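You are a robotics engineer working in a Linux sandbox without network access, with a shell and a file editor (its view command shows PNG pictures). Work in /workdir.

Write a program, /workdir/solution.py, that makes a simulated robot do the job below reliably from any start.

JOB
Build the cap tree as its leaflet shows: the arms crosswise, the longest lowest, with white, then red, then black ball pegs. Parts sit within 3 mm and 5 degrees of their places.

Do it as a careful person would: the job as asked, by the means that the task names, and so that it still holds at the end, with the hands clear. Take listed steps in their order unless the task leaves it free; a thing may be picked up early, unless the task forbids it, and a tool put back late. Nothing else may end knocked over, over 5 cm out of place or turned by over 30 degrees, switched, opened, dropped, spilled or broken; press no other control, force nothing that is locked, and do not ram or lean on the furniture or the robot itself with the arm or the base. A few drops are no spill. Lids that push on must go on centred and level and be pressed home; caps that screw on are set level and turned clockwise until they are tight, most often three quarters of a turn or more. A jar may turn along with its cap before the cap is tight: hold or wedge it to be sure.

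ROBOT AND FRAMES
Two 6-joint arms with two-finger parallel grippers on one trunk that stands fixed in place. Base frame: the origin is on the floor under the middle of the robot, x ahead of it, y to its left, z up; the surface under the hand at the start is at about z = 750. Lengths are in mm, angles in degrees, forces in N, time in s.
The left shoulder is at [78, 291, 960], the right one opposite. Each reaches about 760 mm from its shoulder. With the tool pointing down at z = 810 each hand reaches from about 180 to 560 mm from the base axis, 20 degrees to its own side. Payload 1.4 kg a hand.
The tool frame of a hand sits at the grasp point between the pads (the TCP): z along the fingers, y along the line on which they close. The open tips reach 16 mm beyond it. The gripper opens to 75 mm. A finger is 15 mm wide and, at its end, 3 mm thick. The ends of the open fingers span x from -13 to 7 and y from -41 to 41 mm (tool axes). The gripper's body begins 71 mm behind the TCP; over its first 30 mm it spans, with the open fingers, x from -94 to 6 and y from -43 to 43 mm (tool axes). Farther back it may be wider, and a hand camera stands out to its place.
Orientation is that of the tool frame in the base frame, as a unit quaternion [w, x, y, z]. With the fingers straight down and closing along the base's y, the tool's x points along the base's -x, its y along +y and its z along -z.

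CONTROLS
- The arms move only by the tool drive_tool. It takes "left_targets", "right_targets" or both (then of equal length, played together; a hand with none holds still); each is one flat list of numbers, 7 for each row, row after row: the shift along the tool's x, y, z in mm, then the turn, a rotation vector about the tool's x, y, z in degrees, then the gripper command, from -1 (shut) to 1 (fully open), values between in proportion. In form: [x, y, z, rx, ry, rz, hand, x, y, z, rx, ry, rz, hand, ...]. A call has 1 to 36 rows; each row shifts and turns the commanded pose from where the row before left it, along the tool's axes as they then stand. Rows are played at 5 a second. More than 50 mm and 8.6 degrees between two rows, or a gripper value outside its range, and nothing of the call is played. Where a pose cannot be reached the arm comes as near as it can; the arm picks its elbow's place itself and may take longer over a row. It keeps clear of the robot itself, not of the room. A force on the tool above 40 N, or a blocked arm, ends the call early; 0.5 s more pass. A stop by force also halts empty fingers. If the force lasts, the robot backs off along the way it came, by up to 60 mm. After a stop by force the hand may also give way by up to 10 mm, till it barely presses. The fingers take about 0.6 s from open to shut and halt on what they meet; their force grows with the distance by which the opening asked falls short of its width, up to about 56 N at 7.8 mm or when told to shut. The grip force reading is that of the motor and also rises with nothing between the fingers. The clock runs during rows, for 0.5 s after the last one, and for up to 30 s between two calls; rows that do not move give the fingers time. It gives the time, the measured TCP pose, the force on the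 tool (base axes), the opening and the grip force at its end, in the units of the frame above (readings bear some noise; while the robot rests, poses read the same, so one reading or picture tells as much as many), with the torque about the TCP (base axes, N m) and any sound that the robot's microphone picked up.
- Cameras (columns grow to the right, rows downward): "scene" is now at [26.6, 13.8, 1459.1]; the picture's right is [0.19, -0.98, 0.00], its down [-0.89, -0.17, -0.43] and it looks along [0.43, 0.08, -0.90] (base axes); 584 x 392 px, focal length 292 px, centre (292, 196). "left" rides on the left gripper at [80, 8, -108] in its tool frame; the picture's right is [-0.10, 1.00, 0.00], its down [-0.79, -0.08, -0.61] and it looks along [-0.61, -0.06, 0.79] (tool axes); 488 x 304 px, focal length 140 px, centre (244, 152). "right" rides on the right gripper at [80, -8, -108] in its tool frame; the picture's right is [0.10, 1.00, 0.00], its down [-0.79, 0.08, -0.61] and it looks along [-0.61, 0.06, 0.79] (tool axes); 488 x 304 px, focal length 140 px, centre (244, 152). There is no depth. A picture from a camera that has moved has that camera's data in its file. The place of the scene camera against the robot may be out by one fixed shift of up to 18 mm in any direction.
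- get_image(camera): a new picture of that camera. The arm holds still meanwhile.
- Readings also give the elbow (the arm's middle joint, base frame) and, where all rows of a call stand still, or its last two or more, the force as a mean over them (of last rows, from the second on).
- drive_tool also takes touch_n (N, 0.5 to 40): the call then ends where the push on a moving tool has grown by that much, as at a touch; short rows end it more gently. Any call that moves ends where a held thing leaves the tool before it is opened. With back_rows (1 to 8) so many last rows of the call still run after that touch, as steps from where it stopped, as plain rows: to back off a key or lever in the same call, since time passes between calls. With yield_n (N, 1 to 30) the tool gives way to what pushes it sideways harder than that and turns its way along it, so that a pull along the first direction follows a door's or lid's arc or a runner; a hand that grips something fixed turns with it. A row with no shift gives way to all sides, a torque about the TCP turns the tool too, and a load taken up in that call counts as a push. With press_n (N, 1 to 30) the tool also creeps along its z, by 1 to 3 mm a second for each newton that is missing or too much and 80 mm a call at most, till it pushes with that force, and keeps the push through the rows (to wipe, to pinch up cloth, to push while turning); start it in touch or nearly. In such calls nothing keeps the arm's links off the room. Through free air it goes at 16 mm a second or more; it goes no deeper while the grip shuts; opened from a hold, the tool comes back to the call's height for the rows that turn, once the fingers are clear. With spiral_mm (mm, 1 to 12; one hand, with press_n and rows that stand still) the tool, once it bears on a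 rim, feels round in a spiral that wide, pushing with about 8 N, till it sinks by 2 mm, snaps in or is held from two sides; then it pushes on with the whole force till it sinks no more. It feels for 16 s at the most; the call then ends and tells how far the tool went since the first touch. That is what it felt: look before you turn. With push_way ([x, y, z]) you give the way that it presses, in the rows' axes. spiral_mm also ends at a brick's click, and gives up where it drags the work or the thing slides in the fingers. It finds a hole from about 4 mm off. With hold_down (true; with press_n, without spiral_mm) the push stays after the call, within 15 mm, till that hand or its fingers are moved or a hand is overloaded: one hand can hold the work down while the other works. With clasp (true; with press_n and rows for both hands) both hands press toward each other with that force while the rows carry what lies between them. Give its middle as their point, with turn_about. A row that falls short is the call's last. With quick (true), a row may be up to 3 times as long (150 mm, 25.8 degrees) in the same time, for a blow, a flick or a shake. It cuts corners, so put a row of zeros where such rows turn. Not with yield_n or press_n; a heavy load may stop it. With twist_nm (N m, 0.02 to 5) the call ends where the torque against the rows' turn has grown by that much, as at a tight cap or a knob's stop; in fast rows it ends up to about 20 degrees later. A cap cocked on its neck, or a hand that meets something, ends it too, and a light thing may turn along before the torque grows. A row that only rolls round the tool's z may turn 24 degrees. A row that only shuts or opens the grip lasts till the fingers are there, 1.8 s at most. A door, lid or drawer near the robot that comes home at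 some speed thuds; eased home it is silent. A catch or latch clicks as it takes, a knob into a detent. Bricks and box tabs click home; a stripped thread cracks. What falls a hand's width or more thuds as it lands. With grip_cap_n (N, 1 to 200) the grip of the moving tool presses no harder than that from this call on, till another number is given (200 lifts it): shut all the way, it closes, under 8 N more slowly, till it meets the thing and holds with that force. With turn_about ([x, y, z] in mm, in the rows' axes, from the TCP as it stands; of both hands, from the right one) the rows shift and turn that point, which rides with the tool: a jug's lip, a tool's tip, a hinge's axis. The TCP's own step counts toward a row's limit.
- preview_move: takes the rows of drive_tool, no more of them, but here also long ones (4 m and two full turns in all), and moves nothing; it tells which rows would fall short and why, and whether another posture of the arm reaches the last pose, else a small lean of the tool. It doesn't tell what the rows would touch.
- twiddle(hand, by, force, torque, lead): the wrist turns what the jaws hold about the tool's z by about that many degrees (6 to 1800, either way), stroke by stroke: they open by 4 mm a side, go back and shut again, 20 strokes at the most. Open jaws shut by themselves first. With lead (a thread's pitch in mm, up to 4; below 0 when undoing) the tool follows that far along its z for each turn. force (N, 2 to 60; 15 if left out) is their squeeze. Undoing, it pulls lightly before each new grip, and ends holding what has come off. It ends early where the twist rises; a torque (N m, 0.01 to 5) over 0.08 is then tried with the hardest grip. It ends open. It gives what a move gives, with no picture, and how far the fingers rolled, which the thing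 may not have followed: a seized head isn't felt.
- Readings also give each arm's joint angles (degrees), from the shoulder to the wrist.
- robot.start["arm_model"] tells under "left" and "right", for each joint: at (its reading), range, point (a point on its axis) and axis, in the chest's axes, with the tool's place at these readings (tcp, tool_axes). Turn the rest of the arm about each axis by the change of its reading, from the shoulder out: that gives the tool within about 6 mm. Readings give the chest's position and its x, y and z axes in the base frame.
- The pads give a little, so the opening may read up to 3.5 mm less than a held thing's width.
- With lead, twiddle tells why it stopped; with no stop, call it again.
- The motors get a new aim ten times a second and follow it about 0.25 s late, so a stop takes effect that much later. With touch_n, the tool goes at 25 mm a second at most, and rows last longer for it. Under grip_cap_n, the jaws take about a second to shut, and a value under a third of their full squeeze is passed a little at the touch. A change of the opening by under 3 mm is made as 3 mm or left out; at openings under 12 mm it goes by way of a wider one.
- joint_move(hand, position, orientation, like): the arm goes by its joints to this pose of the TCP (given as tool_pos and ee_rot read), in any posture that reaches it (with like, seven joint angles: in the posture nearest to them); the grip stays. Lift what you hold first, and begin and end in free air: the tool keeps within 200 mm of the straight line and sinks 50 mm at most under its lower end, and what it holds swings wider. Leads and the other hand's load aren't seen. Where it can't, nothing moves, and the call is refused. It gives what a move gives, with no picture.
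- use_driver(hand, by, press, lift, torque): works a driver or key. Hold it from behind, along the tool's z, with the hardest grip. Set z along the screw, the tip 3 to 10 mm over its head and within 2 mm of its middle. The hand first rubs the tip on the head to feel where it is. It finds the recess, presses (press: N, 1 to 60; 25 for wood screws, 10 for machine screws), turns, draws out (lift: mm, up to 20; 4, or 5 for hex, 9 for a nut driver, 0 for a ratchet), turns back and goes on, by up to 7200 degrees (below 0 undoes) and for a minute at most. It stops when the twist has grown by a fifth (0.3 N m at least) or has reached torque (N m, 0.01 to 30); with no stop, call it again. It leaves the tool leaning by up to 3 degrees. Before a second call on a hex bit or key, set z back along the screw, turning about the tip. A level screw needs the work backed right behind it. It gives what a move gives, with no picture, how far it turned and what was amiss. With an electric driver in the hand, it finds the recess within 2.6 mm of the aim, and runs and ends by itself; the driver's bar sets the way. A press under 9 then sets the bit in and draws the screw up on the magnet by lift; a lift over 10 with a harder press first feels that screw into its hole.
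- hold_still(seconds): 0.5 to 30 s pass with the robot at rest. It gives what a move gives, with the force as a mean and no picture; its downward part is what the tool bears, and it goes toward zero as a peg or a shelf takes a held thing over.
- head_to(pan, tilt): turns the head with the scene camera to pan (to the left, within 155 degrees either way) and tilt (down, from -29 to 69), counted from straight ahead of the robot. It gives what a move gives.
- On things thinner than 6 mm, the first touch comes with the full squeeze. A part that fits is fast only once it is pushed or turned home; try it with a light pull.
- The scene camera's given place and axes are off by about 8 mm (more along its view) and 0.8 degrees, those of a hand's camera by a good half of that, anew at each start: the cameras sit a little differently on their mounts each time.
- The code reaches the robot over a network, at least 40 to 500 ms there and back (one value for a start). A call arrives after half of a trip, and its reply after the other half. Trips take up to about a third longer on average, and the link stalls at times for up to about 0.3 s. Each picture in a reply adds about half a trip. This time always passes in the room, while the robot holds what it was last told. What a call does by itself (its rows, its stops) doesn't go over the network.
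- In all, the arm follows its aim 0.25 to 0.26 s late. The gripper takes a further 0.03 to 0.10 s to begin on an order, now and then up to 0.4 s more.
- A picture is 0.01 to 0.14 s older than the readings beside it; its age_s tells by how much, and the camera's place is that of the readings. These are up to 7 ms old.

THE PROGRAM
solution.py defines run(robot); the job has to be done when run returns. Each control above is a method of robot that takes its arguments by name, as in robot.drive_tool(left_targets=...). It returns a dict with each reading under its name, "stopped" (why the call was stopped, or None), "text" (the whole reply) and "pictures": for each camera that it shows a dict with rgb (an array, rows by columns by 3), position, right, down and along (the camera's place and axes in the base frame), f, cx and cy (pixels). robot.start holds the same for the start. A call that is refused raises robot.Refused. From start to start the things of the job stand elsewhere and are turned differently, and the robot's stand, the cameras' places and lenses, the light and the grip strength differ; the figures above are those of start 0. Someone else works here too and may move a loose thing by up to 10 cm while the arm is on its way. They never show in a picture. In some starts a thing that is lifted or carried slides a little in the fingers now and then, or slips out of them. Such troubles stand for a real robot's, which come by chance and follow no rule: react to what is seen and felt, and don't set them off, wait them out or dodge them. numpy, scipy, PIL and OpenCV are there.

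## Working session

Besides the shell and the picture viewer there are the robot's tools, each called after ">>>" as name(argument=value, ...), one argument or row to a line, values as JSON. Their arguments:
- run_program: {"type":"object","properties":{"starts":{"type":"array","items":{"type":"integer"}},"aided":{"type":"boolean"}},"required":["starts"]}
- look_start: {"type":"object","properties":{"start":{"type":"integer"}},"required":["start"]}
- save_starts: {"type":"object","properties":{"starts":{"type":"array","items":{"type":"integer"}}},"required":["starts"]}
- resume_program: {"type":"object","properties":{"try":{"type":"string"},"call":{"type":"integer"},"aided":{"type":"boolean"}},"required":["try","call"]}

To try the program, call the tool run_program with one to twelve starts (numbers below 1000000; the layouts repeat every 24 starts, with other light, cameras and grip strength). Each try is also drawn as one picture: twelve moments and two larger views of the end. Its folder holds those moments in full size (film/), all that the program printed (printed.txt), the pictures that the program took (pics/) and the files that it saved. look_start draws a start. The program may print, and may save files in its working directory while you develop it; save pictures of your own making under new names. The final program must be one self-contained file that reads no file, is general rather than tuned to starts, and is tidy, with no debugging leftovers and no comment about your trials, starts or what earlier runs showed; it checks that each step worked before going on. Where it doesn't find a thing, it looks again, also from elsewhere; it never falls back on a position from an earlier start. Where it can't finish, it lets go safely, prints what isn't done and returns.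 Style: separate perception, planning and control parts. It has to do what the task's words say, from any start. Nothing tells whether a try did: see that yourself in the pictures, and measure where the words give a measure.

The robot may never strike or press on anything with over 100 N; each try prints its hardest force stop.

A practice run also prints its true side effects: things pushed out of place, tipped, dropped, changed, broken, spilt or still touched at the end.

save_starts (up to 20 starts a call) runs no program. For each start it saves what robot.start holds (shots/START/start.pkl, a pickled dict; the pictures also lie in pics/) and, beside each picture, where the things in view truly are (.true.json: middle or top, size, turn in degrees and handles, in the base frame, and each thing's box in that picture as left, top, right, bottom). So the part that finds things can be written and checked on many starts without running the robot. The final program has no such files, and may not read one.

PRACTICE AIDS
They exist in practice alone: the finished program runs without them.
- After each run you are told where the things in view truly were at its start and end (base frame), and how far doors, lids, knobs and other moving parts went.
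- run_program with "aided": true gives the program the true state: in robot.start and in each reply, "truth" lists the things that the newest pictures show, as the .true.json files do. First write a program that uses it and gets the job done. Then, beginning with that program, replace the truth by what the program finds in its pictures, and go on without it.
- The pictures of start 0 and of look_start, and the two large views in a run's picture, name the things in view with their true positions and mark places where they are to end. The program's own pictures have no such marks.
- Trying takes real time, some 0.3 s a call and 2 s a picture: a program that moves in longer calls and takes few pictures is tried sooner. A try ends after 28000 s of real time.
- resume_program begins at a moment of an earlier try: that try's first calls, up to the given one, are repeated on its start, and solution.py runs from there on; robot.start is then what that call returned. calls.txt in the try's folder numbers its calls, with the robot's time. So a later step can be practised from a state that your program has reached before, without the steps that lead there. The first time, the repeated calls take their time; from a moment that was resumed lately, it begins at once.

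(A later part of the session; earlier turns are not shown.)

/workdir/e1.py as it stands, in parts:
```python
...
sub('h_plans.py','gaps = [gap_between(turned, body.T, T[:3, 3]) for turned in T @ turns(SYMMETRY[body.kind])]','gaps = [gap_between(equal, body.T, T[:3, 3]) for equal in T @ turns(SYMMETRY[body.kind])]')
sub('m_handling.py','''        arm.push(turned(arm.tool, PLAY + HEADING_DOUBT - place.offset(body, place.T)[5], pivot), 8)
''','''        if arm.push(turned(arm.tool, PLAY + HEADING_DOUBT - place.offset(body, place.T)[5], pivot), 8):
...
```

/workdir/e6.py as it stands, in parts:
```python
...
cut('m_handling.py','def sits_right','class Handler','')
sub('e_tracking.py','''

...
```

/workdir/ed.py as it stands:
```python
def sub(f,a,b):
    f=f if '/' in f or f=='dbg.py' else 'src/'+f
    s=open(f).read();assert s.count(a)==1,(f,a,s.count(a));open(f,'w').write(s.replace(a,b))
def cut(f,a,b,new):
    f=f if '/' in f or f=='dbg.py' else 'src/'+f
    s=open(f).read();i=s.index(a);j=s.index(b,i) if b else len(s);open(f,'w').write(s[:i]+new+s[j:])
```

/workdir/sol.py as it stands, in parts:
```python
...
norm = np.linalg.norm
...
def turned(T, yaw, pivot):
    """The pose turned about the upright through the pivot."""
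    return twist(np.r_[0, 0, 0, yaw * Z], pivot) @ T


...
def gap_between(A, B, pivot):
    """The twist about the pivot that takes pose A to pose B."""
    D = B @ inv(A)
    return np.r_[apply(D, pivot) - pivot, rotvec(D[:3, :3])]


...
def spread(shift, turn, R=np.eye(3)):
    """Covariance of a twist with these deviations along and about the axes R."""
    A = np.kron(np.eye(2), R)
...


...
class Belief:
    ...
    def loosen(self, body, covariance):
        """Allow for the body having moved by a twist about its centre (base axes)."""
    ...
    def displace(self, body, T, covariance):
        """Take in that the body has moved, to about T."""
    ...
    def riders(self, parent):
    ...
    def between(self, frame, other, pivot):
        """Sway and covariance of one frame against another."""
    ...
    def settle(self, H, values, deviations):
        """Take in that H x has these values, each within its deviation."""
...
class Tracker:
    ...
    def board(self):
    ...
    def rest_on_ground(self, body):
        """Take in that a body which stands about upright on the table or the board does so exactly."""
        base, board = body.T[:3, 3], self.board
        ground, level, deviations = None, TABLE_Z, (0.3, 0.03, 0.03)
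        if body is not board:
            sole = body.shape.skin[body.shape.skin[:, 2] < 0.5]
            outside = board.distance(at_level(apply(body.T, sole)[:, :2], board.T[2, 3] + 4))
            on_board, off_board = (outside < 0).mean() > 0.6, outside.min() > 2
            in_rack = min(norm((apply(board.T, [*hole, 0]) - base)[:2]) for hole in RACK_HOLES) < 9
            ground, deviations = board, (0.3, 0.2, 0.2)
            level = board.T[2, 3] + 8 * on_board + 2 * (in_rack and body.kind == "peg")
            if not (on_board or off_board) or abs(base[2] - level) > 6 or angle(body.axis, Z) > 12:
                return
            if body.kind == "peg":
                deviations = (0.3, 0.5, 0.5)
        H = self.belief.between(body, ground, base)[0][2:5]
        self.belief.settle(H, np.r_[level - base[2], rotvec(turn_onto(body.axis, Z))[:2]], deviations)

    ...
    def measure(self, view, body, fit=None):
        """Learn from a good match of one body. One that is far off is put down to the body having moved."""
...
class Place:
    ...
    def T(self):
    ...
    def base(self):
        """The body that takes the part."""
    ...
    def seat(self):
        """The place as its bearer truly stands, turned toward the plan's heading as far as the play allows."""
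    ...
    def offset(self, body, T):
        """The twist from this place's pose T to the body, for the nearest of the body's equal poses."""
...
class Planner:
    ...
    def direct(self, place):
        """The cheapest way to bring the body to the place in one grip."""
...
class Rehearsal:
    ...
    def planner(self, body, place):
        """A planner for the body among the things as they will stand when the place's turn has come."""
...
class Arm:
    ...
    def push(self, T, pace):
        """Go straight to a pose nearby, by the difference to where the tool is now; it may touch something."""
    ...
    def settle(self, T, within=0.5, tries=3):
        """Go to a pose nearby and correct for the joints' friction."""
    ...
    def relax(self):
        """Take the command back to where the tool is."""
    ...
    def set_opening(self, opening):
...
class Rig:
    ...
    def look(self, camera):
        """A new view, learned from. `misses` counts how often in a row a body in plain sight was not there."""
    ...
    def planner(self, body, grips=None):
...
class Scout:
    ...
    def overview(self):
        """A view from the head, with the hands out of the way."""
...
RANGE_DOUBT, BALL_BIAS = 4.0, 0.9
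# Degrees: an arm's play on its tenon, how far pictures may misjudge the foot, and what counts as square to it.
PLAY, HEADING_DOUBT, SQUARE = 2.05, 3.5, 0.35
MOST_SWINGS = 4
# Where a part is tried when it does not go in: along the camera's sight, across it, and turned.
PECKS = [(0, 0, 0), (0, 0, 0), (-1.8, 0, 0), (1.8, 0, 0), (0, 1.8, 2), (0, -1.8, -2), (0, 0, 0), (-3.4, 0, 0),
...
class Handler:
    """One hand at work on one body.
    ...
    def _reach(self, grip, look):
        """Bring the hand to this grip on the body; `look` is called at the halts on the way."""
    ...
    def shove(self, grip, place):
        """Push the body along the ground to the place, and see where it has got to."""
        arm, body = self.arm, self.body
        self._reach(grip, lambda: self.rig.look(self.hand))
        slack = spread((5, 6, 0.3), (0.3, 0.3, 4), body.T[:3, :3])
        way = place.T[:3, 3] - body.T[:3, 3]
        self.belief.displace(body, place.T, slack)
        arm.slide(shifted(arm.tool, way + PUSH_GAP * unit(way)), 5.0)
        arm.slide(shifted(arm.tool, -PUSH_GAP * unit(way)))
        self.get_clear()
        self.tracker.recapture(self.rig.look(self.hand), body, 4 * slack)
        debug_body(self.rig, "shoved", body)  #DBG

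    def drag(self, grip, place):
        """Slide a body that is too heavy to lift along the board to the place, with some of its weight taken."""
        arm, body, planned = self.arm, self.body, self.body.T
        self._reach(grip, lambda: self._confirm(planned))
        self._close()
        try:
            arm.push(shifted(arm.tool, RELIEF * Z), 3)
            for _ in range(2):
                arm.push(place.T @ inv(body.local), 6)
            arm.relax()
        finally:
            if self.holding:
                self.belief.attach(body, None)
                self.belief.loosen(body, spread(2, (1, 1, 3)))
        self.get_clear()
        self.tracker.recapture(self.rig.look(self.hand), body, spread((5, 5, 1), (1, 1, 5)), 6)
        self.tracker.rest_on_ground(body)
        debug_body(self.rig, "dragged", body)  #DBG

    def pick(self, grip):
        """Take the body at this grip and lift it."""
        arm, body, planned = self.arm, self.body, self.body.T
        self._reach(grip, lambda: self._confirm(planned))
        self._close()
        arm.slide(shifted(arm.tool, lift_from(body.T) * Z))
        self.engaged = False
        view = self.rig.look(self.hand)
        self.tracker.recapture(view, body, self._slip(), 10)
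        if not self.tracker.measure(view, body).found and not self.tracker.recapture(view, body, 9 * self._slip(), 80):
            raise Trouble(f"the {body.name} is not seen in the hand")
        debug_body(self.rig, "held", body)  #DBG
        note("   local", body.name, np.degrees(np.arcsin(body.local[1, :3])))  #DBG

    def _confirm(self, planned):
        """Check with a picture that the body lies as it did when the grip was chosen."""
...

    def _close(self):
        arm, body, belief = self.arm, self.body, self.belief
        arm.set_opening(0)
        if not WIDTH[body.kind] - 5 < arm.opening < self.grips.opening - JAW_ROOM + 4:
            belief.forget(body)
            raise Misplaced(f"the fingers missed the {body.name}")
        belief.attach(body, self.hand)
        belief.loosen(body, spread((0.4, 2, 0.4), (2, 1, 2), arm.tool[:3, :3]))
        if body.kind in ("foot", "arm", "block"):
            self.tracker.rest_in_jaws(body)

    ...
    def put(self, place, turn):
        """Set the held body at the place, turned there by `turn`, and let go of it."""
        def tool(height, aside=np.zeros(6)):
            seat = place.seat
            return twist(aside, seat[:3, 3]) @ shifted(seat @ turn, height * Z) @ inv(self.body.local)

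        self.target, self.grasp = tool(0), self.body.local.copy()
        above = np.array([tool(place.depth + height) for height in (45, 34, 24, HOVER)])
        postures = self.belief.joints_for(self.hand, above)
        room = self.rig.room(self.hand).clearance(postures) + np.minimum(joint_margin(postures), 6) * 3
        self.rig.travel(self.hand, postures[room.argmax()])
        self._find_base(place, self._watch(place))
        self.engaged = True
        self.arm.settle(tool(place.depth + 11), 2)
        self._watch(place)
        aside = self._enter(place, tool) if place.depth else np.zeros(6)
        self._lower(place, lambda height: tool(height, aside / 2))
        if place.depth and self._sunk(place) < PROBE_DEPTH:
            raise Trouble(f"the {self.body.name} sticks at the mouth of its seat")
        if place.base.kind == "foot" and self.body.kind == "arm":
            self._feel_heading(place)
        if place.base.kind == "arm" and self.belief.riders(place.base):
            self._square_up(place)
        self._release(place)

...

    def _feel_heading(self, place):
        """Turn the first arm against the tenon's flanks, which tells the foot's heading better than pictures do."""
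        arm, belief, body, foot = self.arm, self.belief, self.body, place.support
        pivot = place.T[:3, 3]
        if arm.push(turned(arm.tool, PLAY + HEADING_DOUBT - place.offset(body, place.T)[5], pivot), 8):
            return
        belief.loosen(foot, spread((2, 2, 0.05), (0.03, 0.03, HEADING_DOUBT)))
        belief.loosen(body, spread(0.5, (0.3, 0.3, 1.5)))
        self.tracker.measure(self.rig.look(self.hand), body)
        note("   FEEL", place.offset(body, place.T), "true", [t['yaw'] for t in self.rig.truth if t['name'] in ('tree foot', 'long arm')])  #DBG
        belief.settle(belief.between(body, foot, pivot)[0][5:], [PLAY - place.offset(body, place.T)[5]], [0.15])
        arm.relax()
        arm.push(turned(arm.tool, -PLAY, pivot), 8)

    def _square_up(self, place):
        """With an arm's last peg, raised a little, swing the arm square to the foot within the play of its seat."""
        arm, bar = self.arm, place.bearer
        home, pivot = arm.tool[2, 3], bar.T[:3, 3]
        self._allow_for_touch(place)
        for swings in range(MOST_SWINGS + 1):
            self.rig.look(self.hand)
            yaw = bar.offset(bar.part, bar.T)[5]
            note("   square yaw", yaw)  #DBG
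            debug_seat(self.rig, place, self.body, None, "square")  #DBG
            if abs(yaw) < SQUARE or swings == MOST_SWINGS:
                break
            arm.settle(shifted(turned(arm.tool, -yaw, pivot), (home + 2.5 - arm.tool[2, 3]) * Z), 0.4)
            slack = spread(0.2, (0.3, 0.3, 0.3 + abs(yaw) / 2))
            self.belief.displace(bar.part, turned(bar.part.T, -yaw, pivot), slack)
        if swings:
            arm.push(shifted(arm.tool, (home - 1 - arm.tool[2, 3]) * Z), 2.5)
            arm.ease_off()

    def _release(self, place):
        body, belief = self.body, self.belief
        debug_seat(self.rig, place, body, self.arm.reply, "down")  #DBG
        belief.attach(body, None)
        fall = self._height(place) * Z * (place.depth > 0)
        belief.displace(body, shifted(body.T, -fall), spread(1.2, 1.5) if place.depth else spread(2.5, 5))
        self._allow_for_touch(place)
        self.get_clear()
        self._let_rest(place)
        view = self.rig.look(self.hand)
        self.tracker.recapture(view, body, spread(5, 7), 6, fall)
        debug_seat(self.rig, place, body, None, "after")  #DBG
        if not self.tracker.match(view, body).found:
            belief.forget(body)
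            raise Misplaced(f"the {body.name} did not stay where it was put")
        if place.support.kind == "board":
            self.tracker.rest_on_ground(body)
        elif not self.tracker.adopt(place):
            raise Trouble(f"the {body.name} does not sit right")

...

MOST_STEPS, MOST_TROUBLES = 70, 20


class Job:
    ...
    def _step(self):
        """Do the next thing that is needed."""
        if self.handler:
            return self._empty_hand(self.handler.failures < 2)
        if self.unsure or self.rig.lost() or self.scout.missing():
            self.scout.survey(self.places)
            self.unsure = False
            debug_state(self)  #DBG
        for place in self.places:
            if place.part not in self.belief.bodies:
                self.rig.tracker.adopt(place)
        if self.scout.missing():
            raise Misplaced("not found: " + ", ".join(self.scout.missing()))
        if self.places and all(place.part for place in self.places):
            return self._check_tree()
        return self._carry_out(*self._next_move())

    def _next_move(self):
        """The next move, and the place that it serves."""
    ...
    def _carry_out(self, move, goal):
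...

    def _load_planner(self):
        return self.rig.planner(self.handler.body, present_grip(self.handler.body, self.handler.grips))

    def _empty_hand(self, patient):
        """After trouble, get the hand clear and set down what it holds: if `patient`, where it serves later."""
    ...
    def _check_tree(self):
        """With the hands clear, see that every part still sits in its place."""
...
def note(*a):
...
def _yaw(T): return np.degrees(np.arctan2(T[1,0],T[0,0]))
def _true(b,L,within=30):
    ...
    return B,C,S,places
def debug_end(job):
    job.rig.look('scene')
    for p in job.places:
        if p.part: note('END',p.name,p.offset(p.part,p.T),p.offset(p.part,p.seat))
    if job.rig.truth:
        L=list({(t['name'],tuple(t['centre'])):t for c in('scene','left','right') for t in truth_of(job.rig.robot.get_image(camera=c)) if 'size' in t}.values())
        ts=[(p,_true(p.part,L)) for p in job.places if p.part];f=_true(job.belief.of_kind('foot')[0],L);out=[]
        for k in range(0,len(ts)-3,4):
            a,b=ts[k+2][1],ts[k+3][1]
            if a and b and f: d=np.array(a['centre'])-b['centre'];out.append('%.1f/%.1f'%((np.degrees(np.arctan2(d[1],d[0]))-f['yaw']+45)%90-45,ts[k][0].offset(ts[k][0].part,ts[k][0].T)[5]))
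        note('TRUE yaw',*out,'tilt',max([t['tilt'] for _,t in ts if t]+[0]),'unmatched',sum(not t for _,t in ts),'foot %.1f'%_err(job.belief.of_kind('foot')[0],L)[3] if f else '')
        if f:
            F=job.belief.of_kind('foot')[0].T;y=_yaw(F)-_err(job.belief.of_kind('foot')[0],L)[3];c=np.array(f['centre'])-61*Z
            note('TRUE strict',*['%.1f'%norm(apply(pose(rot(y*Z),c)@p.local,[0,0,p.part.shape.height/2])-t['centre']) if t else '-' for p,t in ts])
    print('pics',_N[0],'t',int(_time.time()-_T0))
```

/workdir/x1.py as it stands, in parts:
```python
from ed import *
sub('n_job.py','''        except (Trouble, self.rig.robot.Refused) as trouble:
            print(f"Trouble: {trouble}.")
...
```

```bash
cd /workdir && cp -r src old/src_ctx11 && sed -n 1,260p src/h_plans.py
```

```text
# =============================================================================
# Planning: the tree, and how each part gets to its place
# =============================================================================

LEVELS = [("long arm", "white peg", "block"), ("medium arm", "red peg", "block"), ("short arm", "black peg", "top")]
PART_NAMES = ["foot"] + [name for arm, peg, cap in LEVELS for name in (arm, cap, peg, peg)]
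# For each kind: its width in the grip, the turns about its axis that leave it the same, how deep
# it goes into its seat, and the tool's tilt against it that shows the hand's camera both.
WIDTH = {"foot": TIMBER, "arm": TIMBER, "block": TIMBER, "top": 47.4, "peg": 37.4}
SYMMETRY = {"foot": 1, "arm": 2, "block": 4, "top": 4, "peg": 24}
DEPTH = {"arm": TENON_LENGTH, "block": TENON_LENGTH - ARM_THICK, "top": TENON_LENGTH - ARM_THICK, "peg": PIN_LENGTH}
BEST_TILT = {"foot": 33, "arm": 20, "block": 33, "top": 33, "peg": 28}
JAW_ROOM, STANDOFF, LIFT, HOVER, PUSH_GAP = 18.0, 55.0, 25.0, 14.0, 8.0
DETOUR_COST, BLIND_COST, HOPELESS = 3.0, 4.0, 40.0
# A foot that stands farther ahead than this is drawn nearer and turned a little, if that saves so much cost.
FAR_FOOT, FOOT_SHIFT, FOOT_TURN, FOOT_GAIN = 450.0, 40.0, 23.0, 6.0


def turns(count):
    return poses(spin(2, np.arange(count) * 360 / count), 0)


def aloft(T):
    return T[2, 3] > BOARD_Z + 75


def lift_from(T):
    """How far a part at this pose must rise to be free."""
    return TENON_LENGTH + 8 if aloft(T) else LIFT


class Grips:
    """Tool poses in a part's frame. `hold` is the cost of each as a hold, `seat` its cost for seating the part.

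    Seating wants the jaws square to a part's faces, and a camera that sees past the part to the tree below.
    The open hand comes and goes along its fingers and upward, or if `steep` a short way straight up.
    """

    def __init__(self, body, G, hold, opening, steep=False):
        self.poses, self.hold, self.opening, self.steep = G, hold, opening, steep
        askew = np.degrees(np.arccos(np.clip(G[:, 2, :3] @ tool_axes(0, BEST_TILT[body.kind])[2], -1, 1)))
        self.seat = (askew / 25) ** 2
        if body.kind == "peg":
            self.seat = (askew / 17) ** 2 + (np.maximum(askew - 30, 0) / 6) ** 2
        if body.kind in ("block", "arm"):
            self.seat += HOPELESS * (np.abs(G[:, :2, 1]).max(1) < np.cos(np.radians(7)))
        if body.kind == "arm":
            eyes = place_points(G, CAMERA_PLACE[None])[:, 0]
            hidden = [body.shape.blocks(eyes, np.array([0, y, -110.0]), -3) for y in (-130, -95, 95, 130)]
            self.seat += (np.maximum(np.abs(G[:, 0, 3]) - 55, 0) / 12) ** 2 + BLIND_COST * np.mean(hidden, 0) ** 2

    def retreat(self, tools, T):
        """The step back from the part at pose T, for tool poses (..., 4, 4)."""
        way = Z - (0 if self.steep else 2) * tools[..., :3, 2]
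        return way / norm(way, axis=-1, keepdims=True) * STANDOFF * (0.6 if self.steep or aloft(T) else 1)

    @classmethod
    def sift(cls, name, grips, opening, steep=False):
        """Those of the (pose, cost) grips in which only the pads touch the part."""
        body = Body(name, np.eye(4))
        G, hold = np.array([grip for grip, _ in grips]), np.array([cost for _, cost in grips])
        spheres = gripper_spheres(opening - JAW_ROOM)
        room = body.shape.distance(place_points(G, spheres[:, :3])) - spheres[:, 3]
        fits = (room.min(1) > -1) & (room[:, spheres[:, 2] < -60].min(1) > 6)
        return cls(body, G[fits], hold[fits], opening, steep)


def present_grip(body, grips):
    """The grip in which a body is held, once it was taken with one of these."""
    return Grips(body, inv(body.local)[None], np.zeros(1), grips.opening, grips.steep)


def arm_grip(tilt, x, height, lean=0):
    """Across an arm, `x` from its middle, with the lowest fingertip at that height over its underside."""
    R = rot(lean * X) @ tool_axes(0, tilt)
    reach = (TIMBER + JAW_ROOM) / 2
    tips = np.array(list(product((FINGER_BACK, FINGER[0, 2]), (reach, -reach), FINGER[:1, 0])))
    z = height - (tips @ R.T)[:, 2].min()
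    return pose(R, [x, np.tan(np.radians(lean)) * (ARM_THICK / 2 - z), z])


def plain_grips(name):
    """Grips with the jaws square to a part's faces, or across its ball."""
    kind, grips = name.split()[-1], []
    if kind == "arm":
        for tilt, x, height in product(range(-20, 51, 5), (0, -25, 25, -50, 50), (2.5, 5)):
            grips.append((arm_grip(tilt, x, height), (x / 30) ** 2 + (height - 2.5) / 2))
    else:
        heights = {"foot": (72, 62), "block": (50, 38), "top": (52,), "peg": (42,)}[kind]
        leans = {"top": (0, -20, 20), "peg": (0, -15, 15, -30, 30)}.get(kind, (0,))
        headings = range(0, 360 // SYMMETRY[kind], 15 if kind == "top" else 90)
        for heading, tilt, lean, z, back in product(headings, range(-60, 111, 10), leans, heights, (0, 5)):
            R = tool_axes(heading, tilt) @ rot(lean * X)
            grips.append((pose(R, z * Z + R @ [1.5, 0, -back]), back / 10 + (heights[0] - z) / 40 + (lean / 40) ** 2))
    return Grips.sift(name, grips, WIDTH[kind] + JAW_ROOM)


def rough_block_grips():
    """Grips a little askew, for fetching a block that no plain grip reaches."""
    grips = []
    for roll, lean, tilt, z, back in product((0, -10, 10, -20, 20), (0, -12, 12, -24, 24), range(-130, 131, 10),
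                                             (26, 40, 56), (2, 8)):
        if abs(roll) + abs(lean) < 35 and abs(tilt) >= 50:
            R = rot(roll * Z) @ rot(lean * X) @ tool_axes(0, tilt)
            grips.append((pose(R, z * Z + R @ [1.5, 0, -back]), (roll / 16) ** 2 + (lean / 18) ** 2 + back / 16))
    return Grips.sift("block", grips, TIMBER + JAW_ROOM + 12)


def rough_arm_grips(name):
    """Grips far from the middle or leaning sideways, for fetching an arm that no plain grip reaches."""
    offsets = [end * x for end in (1, -1) for x in np.arange(ARM_LENGTH[name] / 2 - 12, 5, -9)]
    grips = [(arm_grip(tilt, x, 2.5 - abs(lean) / 10, lean), (x / 80) ** 2 + (lean / 8) ** 2)
             for tilt, x, lean in product(range(-30, 51, 5), offsets, (0, 9, -9))]
    return Grips.sift(name, grips, TIMBER + JAW_ROOM, steep=True)


def pushing_grips(name):
    """Poses of the shut fingers, flat side on, just behind an arm's end."""
    tips = np.array([[FINGER_BACK, 0, FINGER[0, 0]], [FINGER[0, 2], 0, FINGER[0, 0]]])
    grips, hold = [], []
    for heading, tilt, lean in product((90, -90), range(-30, 46, 5), (0, 10, 20)):
        R = rot(lean * Y) @ tool_axes(heading, tilt)
        ends = tips @ R.T
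        tip = np.array([-ARM_LENGTH[name] / 2 - PUSH_GAP - 5 - lean / 5, 0, 3.5 + np.ptp(ends[:, 2]) / 2])
        grips.append(pose(R, tip - ends.mean(0)))
        hold.append(lean / 20)
    return Grips(Body(name, np.eye(4)), np.array(grips), np.array(hold), 0.0)


GRIPS = {name: plain_grips(name) for name in PART_NAMES}
ROUGH_GRIPS = {"block": rough_block_grips(), **{name: rough_arm_grips(name) for name in ARM_LENGTH}}


class Place:
    """Where a part can be set: at pose `local` on a support, `depth` mm deep, or on the ground.

    A place of the tree has the foot as its support, and may be borne by the part at another place.
    """

    def __init__(self, name, support, local, depth=0.0, bearer=None):
        self.name, self.support, self.local, self.depth = name, support, local, depth
        self.bearer, self.part = bearer, None

    @property
    def T(self):
        return self.support.T @ self.local

    @property
    def base(self):
        """The body that takes the part."""
        return self.bearer.part if self.bearer else self.support

    @property
    def seat(self):
        """The place as its bearer truly stands, turned toward the plan's heading as far as the play allows."""
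        if not self.bearer:
            return self.T
        off = self.bearer.offset(self.bearer.part, self.bearer.T)
        return twist(off, self.bearer.T[:3, 3]) @ self.T @ pose(rot(-np.clip(off[5], -1.5, 1.5) * Z))

    @property
    def mouth(self):
        """Where the part's underside is as it begins to go in."""
        return apply(self.seat, self.depth * Z)

    def offset(self, body, T):
        """The twist from this place's pose T to the body, for the nearest of the body's equal poses."""
        gaps = [gap_between(equal, body.T, T[:3, 3]) for equal in T @ turns(SYMMETRY[body.kind])]
        gap = min(gaps, key=lambda g: norm(g[3:]))
        if body.kind == "peg":
            gap[3:] = rotvec(turn_onto(T[:3, 2], body.axis))
        return gap


def tree_places(foot, heading):
    """The tree's places in the leaflet's order."""
    places, post = [], None

    def add(name, local, bearer):
        places.append(Place(name, foot, local, DEPTH[name.split()[-1]], bearer))
        return places[-1]

    for level, (arm, peg, cap) in enumerate(LEVELS):
        T = pose(rot((heading + 90 * level) * Z), (90 + 86 * level) * Z)
        crossbar = add(arm, T, post)
        post = add(cap, T @ pose(p=ARM_THICK * Z), post)
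        for end in (1, -1):
            add(peg, T @ pose(p=[end * (ARM_LENGTH[arm] / 2 - HOLE_INSET), 0, ARM_THICK - PIN_LENGTH]), crossbar)
    return places


class Move:
    """One hand takes the body at `grip`, one of `grips`, and sets it at `place`, turned by `turn` (own frame).

    Without a turn, the hand pushes it there.
    """

    def __init__(self, cost, body=None, hand=None, grip=None, grips=None, place=None, turn=None):
        self.cost, self.body, self.hand, self.grip, self.grips = cost, body, hand, grip, grips
        self.place, self.turn = place, turn


class Planner:
    """Chooses hands and grips for one body, among the other bodies as they stand."""

    def __init__(self, belief, space, bodies, body, grips=None):
        self.belief, self.space, self.body, self.others = belief, space, body, [b for b in bodies if b is not body]
        self.grips, self.turns = grips or GRIPS[body.name], turns(SYMMETRY[body.kind])
        self.rooms = {hand: Room(belief, space, self.others, hand, self.grips.opening) for hand in SIDE}
        rough = not grips and ROUGH_GRIPS.get(body.name)
        self.rough = rough and Planner(belief, space, bodies, body, rough)

    def access(self, hand, T, rise, wanted):
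        """Cost (grip, turn) of having the hand on the body at pose T, for the `wanted` grips.

        It counts the joints' margin and the room around the hand (there, backed off, and risen),
        whether the hand's camera has the body in sight, and earlier trouble in such a posture.
        """
        cost = np.full((len(self.grips.poses), len(self.turns)), np.inf)
        at = (T @ self.turns)[None] @ self.grips.poses[wanted, None]
        stations = np.repeat(at[:, :, None], 3, 2)
        stations[:, :, 1, :3, 3] += self.grips.retreat(at, T)
        stations[:, :, 2, 2, 3] += rise
        q = self.belief.joints_for(hand, stations)
        margin, least = joint_margin(q).min(-1), 1.2 if self.body.parent in SIDE else 3
        some = np.where(margin > least, (np.maximum(22 - margin, 0) / 12) ** 2, np.inf)
        reached = np.isfinite(some)
        if reached.any():
            room = self.rooms[hand]
            clear = room.clearance(q[reached].reshape(-1, 6)).reshape(-1, 3)
            some[reached] += (np.maximum(9 - clear.min(1), 0) / 4) ** 2 + np.clip(25 - clear[:, 1], 0, 25) / 30
            some[reached] += self.space.aversion(hand, at[reached])
            eyes = place_points(stations[reached][:, :2].reshape(-1, 4, 4), CAMERA_PLACE[None])[:, 0]
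            some[reached] += 1.5 * room.cover(apply(T, self.body.shape.centre), eyes).reshape(-1, 2).sum(1)
        cost[wanted] = some
        return cost

    def take(self, hand, T=None, wanted=slice(None)):
        if T is None and self.body.parent in SIDE:
            return np.where((np.arange(len(self.turns)) == 0) & (hand == self.body.parent), 0, np.inf)[None]
        T = self.body.T if T is None else T
        return self.access(hand, T, lift_from(T), wanted)

    def least_take(self, T=None):
        """The cost of the easiest way to take the body, with a rough grip if need be."""
        cost = min((self.take(hand, T).min(1) + self.grips.hold).min() for hand in SIDE)
        return min(cost, 1 + self.rough.least_take(T)) if self.rough and cost > 3 else cost

    def put(self, hand, place, wanted=slice(None)):
        """Like `take`, for setting the body down; with the grips' own costs."""
        skin = apply(place.T, self.body.shape.skin)
        own = self.grips.hold + self.grips.seat * (place.depth > 0) + 2 * max(18 - TRUNK.distance(skin).min(), 0)
        loose = [b for b in self.others if b.parent is None and b.kind not in ("board", "foot")]
        if any(norm(b.centre - place.T[:3, 3]) < 250 and b.distance(skin).min() < 3 for b in loose):
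            own = own + HOPELESS
        return self.access(hand, place.T, place.depth + HOVER, wanted) + own[:, None]

    def _join(self, hand, take, put, place):
        """The cheapest move for these costs at both ends."""
```

```bash
cd /workdir && sed -n 260,290p src/h_plans.py; grep -n "def turned" -A5 src/a_geometry.py; grep -n "def gap_between" -A5 src/a_geometry.py; grep -n "def heading\|def angle\|def turn_onto" -A4 src/a_geometry.py; cat ed.py; cat sm.py
```

```text
        """The cheapest move for these costs at both ends."""
        total = take.min(1) + put.min(1)
        j = total.argmin()
        first, last = self.turns[take[j].argmin()], self.turns[put[j].argmin()]
        return Move(total[j], self.body, hand, first @ self.grips.poses[j], self.grips, place, last @ inv(first))

    def direct(self, place):
        """The cheapest way to bring the body to the place in one grip."""
        takes = {hand: self.take(hand) for hand in SIDE}
        return cheapest(self._join(hand, take, self.put(hand, place, take.min(1) < HOPELESS), place)
                        for hand, take in takes.items())

    def stops(self):
        """Free places where the body can wait: holes of the rack, then spots on the board and the table."""
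        body, room, rng = self.body, self.rooms["left"], np.random.default_rng(0)
        board, lying = room.board, BLOBS[body.kind][3]
        if body.kind == "peg":
            holes = [Place(body.name, board, pose(p=[x, y, 10]), PIN_LENGTH) for x, y in RACK_HOLES]
            yield from (hole for hole in holes if room.distance(apply(hole.T, [body.shape.centre]))[0] > 32)
        here = inv(board.T) @ body.T
        for k in range(4000):
            heading, spot = rng.integers(24) * 15, rng.uniform([-140, -480], [120, 400])
            if body.kind == "arm" and k % 3 == 0:
                heading = np.degrees(np.arctan2(here[1, 0], here[0, 0])) + rng.normal(0, 8)
                spot = rng.normal(here[:2, 3], 70)
            R = rot(heading * Z) @ rot(lying * (body.kind == "peg" or rng.random() < 0.4) * Y)
            shadow = (body.shape.skin - body.shape.centre) @ R.T + [*spot, 0]
            outside = board.shape.distance(at_level(shadow[:, :2], 4.0))
            on_board = (outside < -3).mean() > (0.8 if body.kind == "arm" else 0.999)
            on_rack = (board.shape.distance(at_level(shadow[:, :2], 22.0)) < 13).any()
            if not on_rack and (on_board or outside.min() > 10) and shadow[:, 0].min() > -170:
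57:def turned(T, yaw, pivot):
58-    """The pose turned about the upright through the pivot."""
59-    return twist(np.r_[0, 0, 0, yaw * Z], pivot) @ T
60-
61-
62-def at_level(xy, z):
98:def gap_between(A, B, pivot):
99-    """The twist about the pivot that takes pose A to pose B."""
100-    D = B @ inv(A)
101-    return np.r_[apply(D, pivot) - pivot, rotvec(D[:3, :3])]
102-
103-
83:def angle(a, b):
84-    return np.degrees(np.arctan2(norm(np.cross(a, b)), np.dot(a, b)))
85-
86-
87:def turn_onto(a, b):
88-    """The smallest rotation that takes direction a to direction b."""
89-    return rot(unit(np.cross(a, b)) * angle(a, b))
90-
91-
def sub(f,a,b):
    f=f if '/' in f or f=='dbg.py' else 'src/'+f
    s=open(f).read();assert s.count(a)==1,(f,a,s.count(a));open(f,'w').write(s.replace(a,b))
def cut(f,a,b,new):
    f=f if '/' in f or f=='dbg.py' else 'src/'+f
    s=open(f).read();i=s.index(a);j=s.index(b,i) if b else len(s);open(f,'w').write(s[:i]+new+s[j:])
"""sm.py RUN: one short digest for each start of a run"""
import sys,glob,re
for d in sorted(glob.glob('/workdir/runs/%s_*'%sys.argv[1])):
    L=open(d+'/log.txt').read().splitlines();out=[];n=0
    for l in L:
        if l.startswith('look'): n=l.split()[1]
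        if l.startswith('MOVE'):
            m=re.match(r'MOVE (.*?) \[.*?\] (\w)\w+ cost (\S+) (\w+)',l);w=m[1].split();out.append('%s%s:%s%s%s'%(w[0][0],w[-1][0],m[2],m[3],'' if m[4]=='direct' else 'S'))
        elif l.startswith('MISS'): out.append('x')
        elif l.startswith('TROUBLE'): out.append('\n   [%s @%s]'%(l[8:],n))
        elif l.startswith('TRUE'): out.append('\n   '+l)
        elif l.startswith('   cross'): out.append('C')
        elif l.startswith('gone'): out.append('<%s @%s>'%(l,n))
        elif 'recapture' in l and l.endswith('True'): out.append('(re %s @%s)'%(' '.join(l.split()[1:3]),n))
    E=[[float(x) for x in re.findall(r'-?\d+\.\d*',l)] for l in L if l.startswith('END')]
    out=[o for i,o in enumerate(out) if not (o[:1]=="\n" and sum(p.split("@")[0]==o.split("@")[0] for p in out[:i])>1)]
    print(d.split('/')[-1],' '.join(out),'| n=%d'%len(E),*(['worst %.1fmm %.1fdeg'%(max(sum(x*x for x in e[:3])**.5 for e in E),max(max(map(abs,e[3:6])) for e in E))] if E else []))
```

```bash
cd /workdir && cat > p2.py <<'EOF'
from ed import *
sub('m_handling.py','''# Degrees: an arm's play on its tenon, how far pictures may misjudge the foot, and what counts as square to it.
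PLAY, HEADING_DOUBT, SQUARE = 2.05, 3.5, 0.35
MOST_SWINGS = 4
''','''# Degrees: a turn that takes up all of an arm's play on its tenon, and how far pictures may misjudge the foot.
FEEL_TURN, HEADING_DOUBT = 5.6, 3.5
''')
sub('m_handling.py','''        if place.base.kind == "arm" and self.belief.riders(place.base):
            self._square_up(place)
''','')
cut('m_handling.py','    def _feel_heading(self, place):','    def _release(self, place):','''    def _feel_heading(self, place):
        """Turn the first arm either way against the tenon's flanks. Midway between them lies the foot's heading."""
        arm, belief, body, foot = self.arm, self.belief, self.body, place.support
        pivot, stops = place.T[:3, 3], []
        for way in (1, -1):
            arm.relax()
            if arm.push(turned(arm.tool, way * FEEL_TURN, pivot), 8):
                return
            belief.loosen(foot, spread((1.5, 1.5, 0.05), (0.03, 0.03, HEADING_DOUBT)))
            belief.loosen(body, spread(0.5, (0.3, 0.3, 1.5)))
            self.tracker.measure(self.rig.look(self.hand), body)
            stops.append(body.T)
        play = gap_between(stops[1], stops[0], pivot)[5] / 2
        note("   FEEL play %.2f" % play, place.offset(body, place.T), "true", [t['yaw'] for t in self.rig.truth if t['name'] in ('tree foot', 'long arm')])  #DBG
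        belief.settle(belief.between(body, foot, pivot)[0][5:], [-play - place.offset(body, place.T)[5]], [0.15])
        arm.relax()
        arm.push(turned(arm.tool, play, pivot), 8)

''')
sub('m_handling.py','''    def pick(self, grip):
        """Take the body at this grip and lift it."""
        arm, body, planned = self.arm, self.body, self.body.T
        self._reach(grip, lambda: self._confirm(planned))
        self._close()
''','''    def swing(self, grip, place, yaw):
        """Take a seated peg, and with it turn its arm by that angle within the play of the arm's seat."""
        bar, pivot = place.base, place.base.centre
        self._take(grip)
        place.part = None
        self.arm.settle(turned(self.arm.tool, yaw, pivot), 0.4)
        self.belief.displace(bar, turned(bar.T, yaw, pivot), spread(0.2, (0.3, 0.3, 0.6)))
        self._release(place)

    def pick(self, grip):
        """Take the body at this grip and lift it."""
        arm, body = self.arm, self.body
        self._take(grip)
''')
sub('m_handling.py','''        arm, body, planned = self.arm, self.body, self.body.T
        self._reach(grip, lambda: self._confirm(planned))
        self._close()
        try:
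''','''        arm, body = self.arm, self.body
        self._take(grip)
        try:
''')
sub('m_handling.py','''    def _close(self):
        arm, body, belief = self.arm, self.body, self.belief
        arm.set_opening(0)
''','''    def _take(self, grip):
        """Bring the hand to this grip and shut the fingers on the body."""
        arm, body, belief, planned = self.arm, self.body, self.belief, self.body.T
        self._reach(grip, lambda: self._confirm(planned))
        arm.set_opening(0)
''')
sub('e_tracking.py','''            if body.kind == "peg":
                deviations = (0.3, 0.5, 0.5)
''','''            deviations = {"peg": (0.3, 0.5, 0.5), "foot": (0.3, 0.05, 0.05)}.get(body.kind, (0.3, 0.2, 0.2))
''')
sub('e_tracking.py','''            ground, deviations = board, (0.3, 0.2, 0.2)
            level = board.T[2, 3] + 8 * on_board + 2 * (in_rack and body.kind == "peg")
''','''            ground, level = board, board.T[2, 3] + 8 * on_board + 2 * (in_rack and body.kind == "peg")
''')
sub('n_job.py','''MOST_STEPS, MOST_TROUBLES = 70, 20
''','''MOST_STEPS, MOST_TROUBLES, MOST_SWINGS = 70, 20, 3
# An arm counts as square to the foot when its pegs are this near to their places (mm).
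SQUARE = 1.4
''')
sub('n_job.py','''        return self._carry_out(*self._next_move())
''','''        move, goal = self._next_move()
        self._carry_out(move, goal)
        if goal.part and goal.base.kind == "arm" and len(self.belief.riders(goal.base)) == 2:
            self._square_up(goal)
''')
sub('n_job.py','''        if self.handler:
            return self._empty_hand(self.handler.failures < 2)
''','''        if self.handler:
            self._empty_hand(self.handler.failures < 2)
            return
''')
sub('n_job.py','''            return self._check_tree()
''','''            self._check_tree()
            return
''')
sub('n_job.py','''    def _load_planner(self):
''','''    def _square_up(self, place):
        """By the peg at this place, swing the arm that has just got it square to the foot."""
        bar = place.bearer
        for _ in range(MOST_SWINGS):
            self.scout.overview()
            yaw = bar.offset(bar.part, bar.T)[5]
            note("   square yaw", yaw, "true", debug_yaw(self, bar))  #DBG
            move = self.rig.planner(place.part).direct(place)
            if abs(np.radians(yaw) * place.local[:2, 3]).max() < SQUARE or not move.body:
                break
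            self.handler = Handler(self.rig, move.hand, move.body, move.grips)
            self.handler.swing(move.grip, place, -yaw)
            self.handler = None

    def _load_planner(self):
''')
sub('n_job.py','abs(np.radians(yaw) * place.local[:2, 3]).max() < SQUARE','norm(np.radians(yaw) * place.local[:2, 3]) < SQUARE')
sub('dbg.py','def debug_end(job):','''def debug_yaw(job,bar):
    L=job.rig.truth
    if not L: return None
    ts=[_true(b,L) for b in job.belief.riders(bar.part)];f=_true(bar.support,L)
    if len(ts)<2 or not all(ts) or not f: return None
    d=np.array(ts[0]['centre'])-ts[1]['centre'];y=np.degrees(np.arctan2(d[1],d[0]))
    return '%.2f vs belief foot %.2f'%((y-f['yaw']+45)%90-45,(y-_yaw(bar.T)+45)%90-45)
def debug_end(job):''')
EOF
python3 p2.py && python3 build.py && python3 lint.py sol.py | head; sed -n 20,60p src/m_handling.py
```

```text
attr? room.min 1631
attr? room.argmax 2538
attr? (share * place).sum 668

    def __init__(self, rig, hand, body, grips):
        self.rig, self.belief, self.tracker = rig, rig.belief, rig.tracker
        self.hand, self.arm, self.body, self.grips = hand, rig.arms[hand], body, grips
        self.target, self.grasp, self.engaged, self.failures = None, None, False, 0

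    @property
    def holding(self):
        return self.body in self.belief.riders(self.hand)

    # ---- picking up

    def _reach(self, grip, look):
        """Bring the hand to this grip on the body; `look` is called at the halts on the way."""
        body = self.body

        def tool(share):
            T = body.T @ grip
            return shifted(T, share * self.grips.retreat(T, body.T))

        self.target = tool(0)
        self.arm.set_opening(self.grips.opening)
        self.rig.travel(self.hand, self.belief.joints_for(self.hand, tool(1)))
        for share, within in ((0.4, 1.5), (0, 0.5)):
            look()
            self.engaged = True
            self.arm.settle(tool(share), within)

    def shove(self, grip, place):
        """Push the body along the ground to the place, and see where it has got to."""
        arm, body = self.arm, self.body
        self._reach(grip, lambda: self.rig.look(self.hand))
        slack = spread((5, 6, 0.3), (0.3, 0.3, 4), body.T[:3, :3])
        way = place.T[:3, 3] - body.T[:3, 3]
        self.belief.displace(body, place.T, slack)
        arm.slide(shifted(arm.tool, way + PUSH_GAP * unit(way)), 5.0)
        arm.slide(shifted(arm.tool, -PUSH_GAP * unit(way)))
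        self.get_clear()
        self.tracker.recapture(self.rig.look(self.hand), body, 4 * slack)
        debug_body(self.rig, "shoved", body)  #DBG
```

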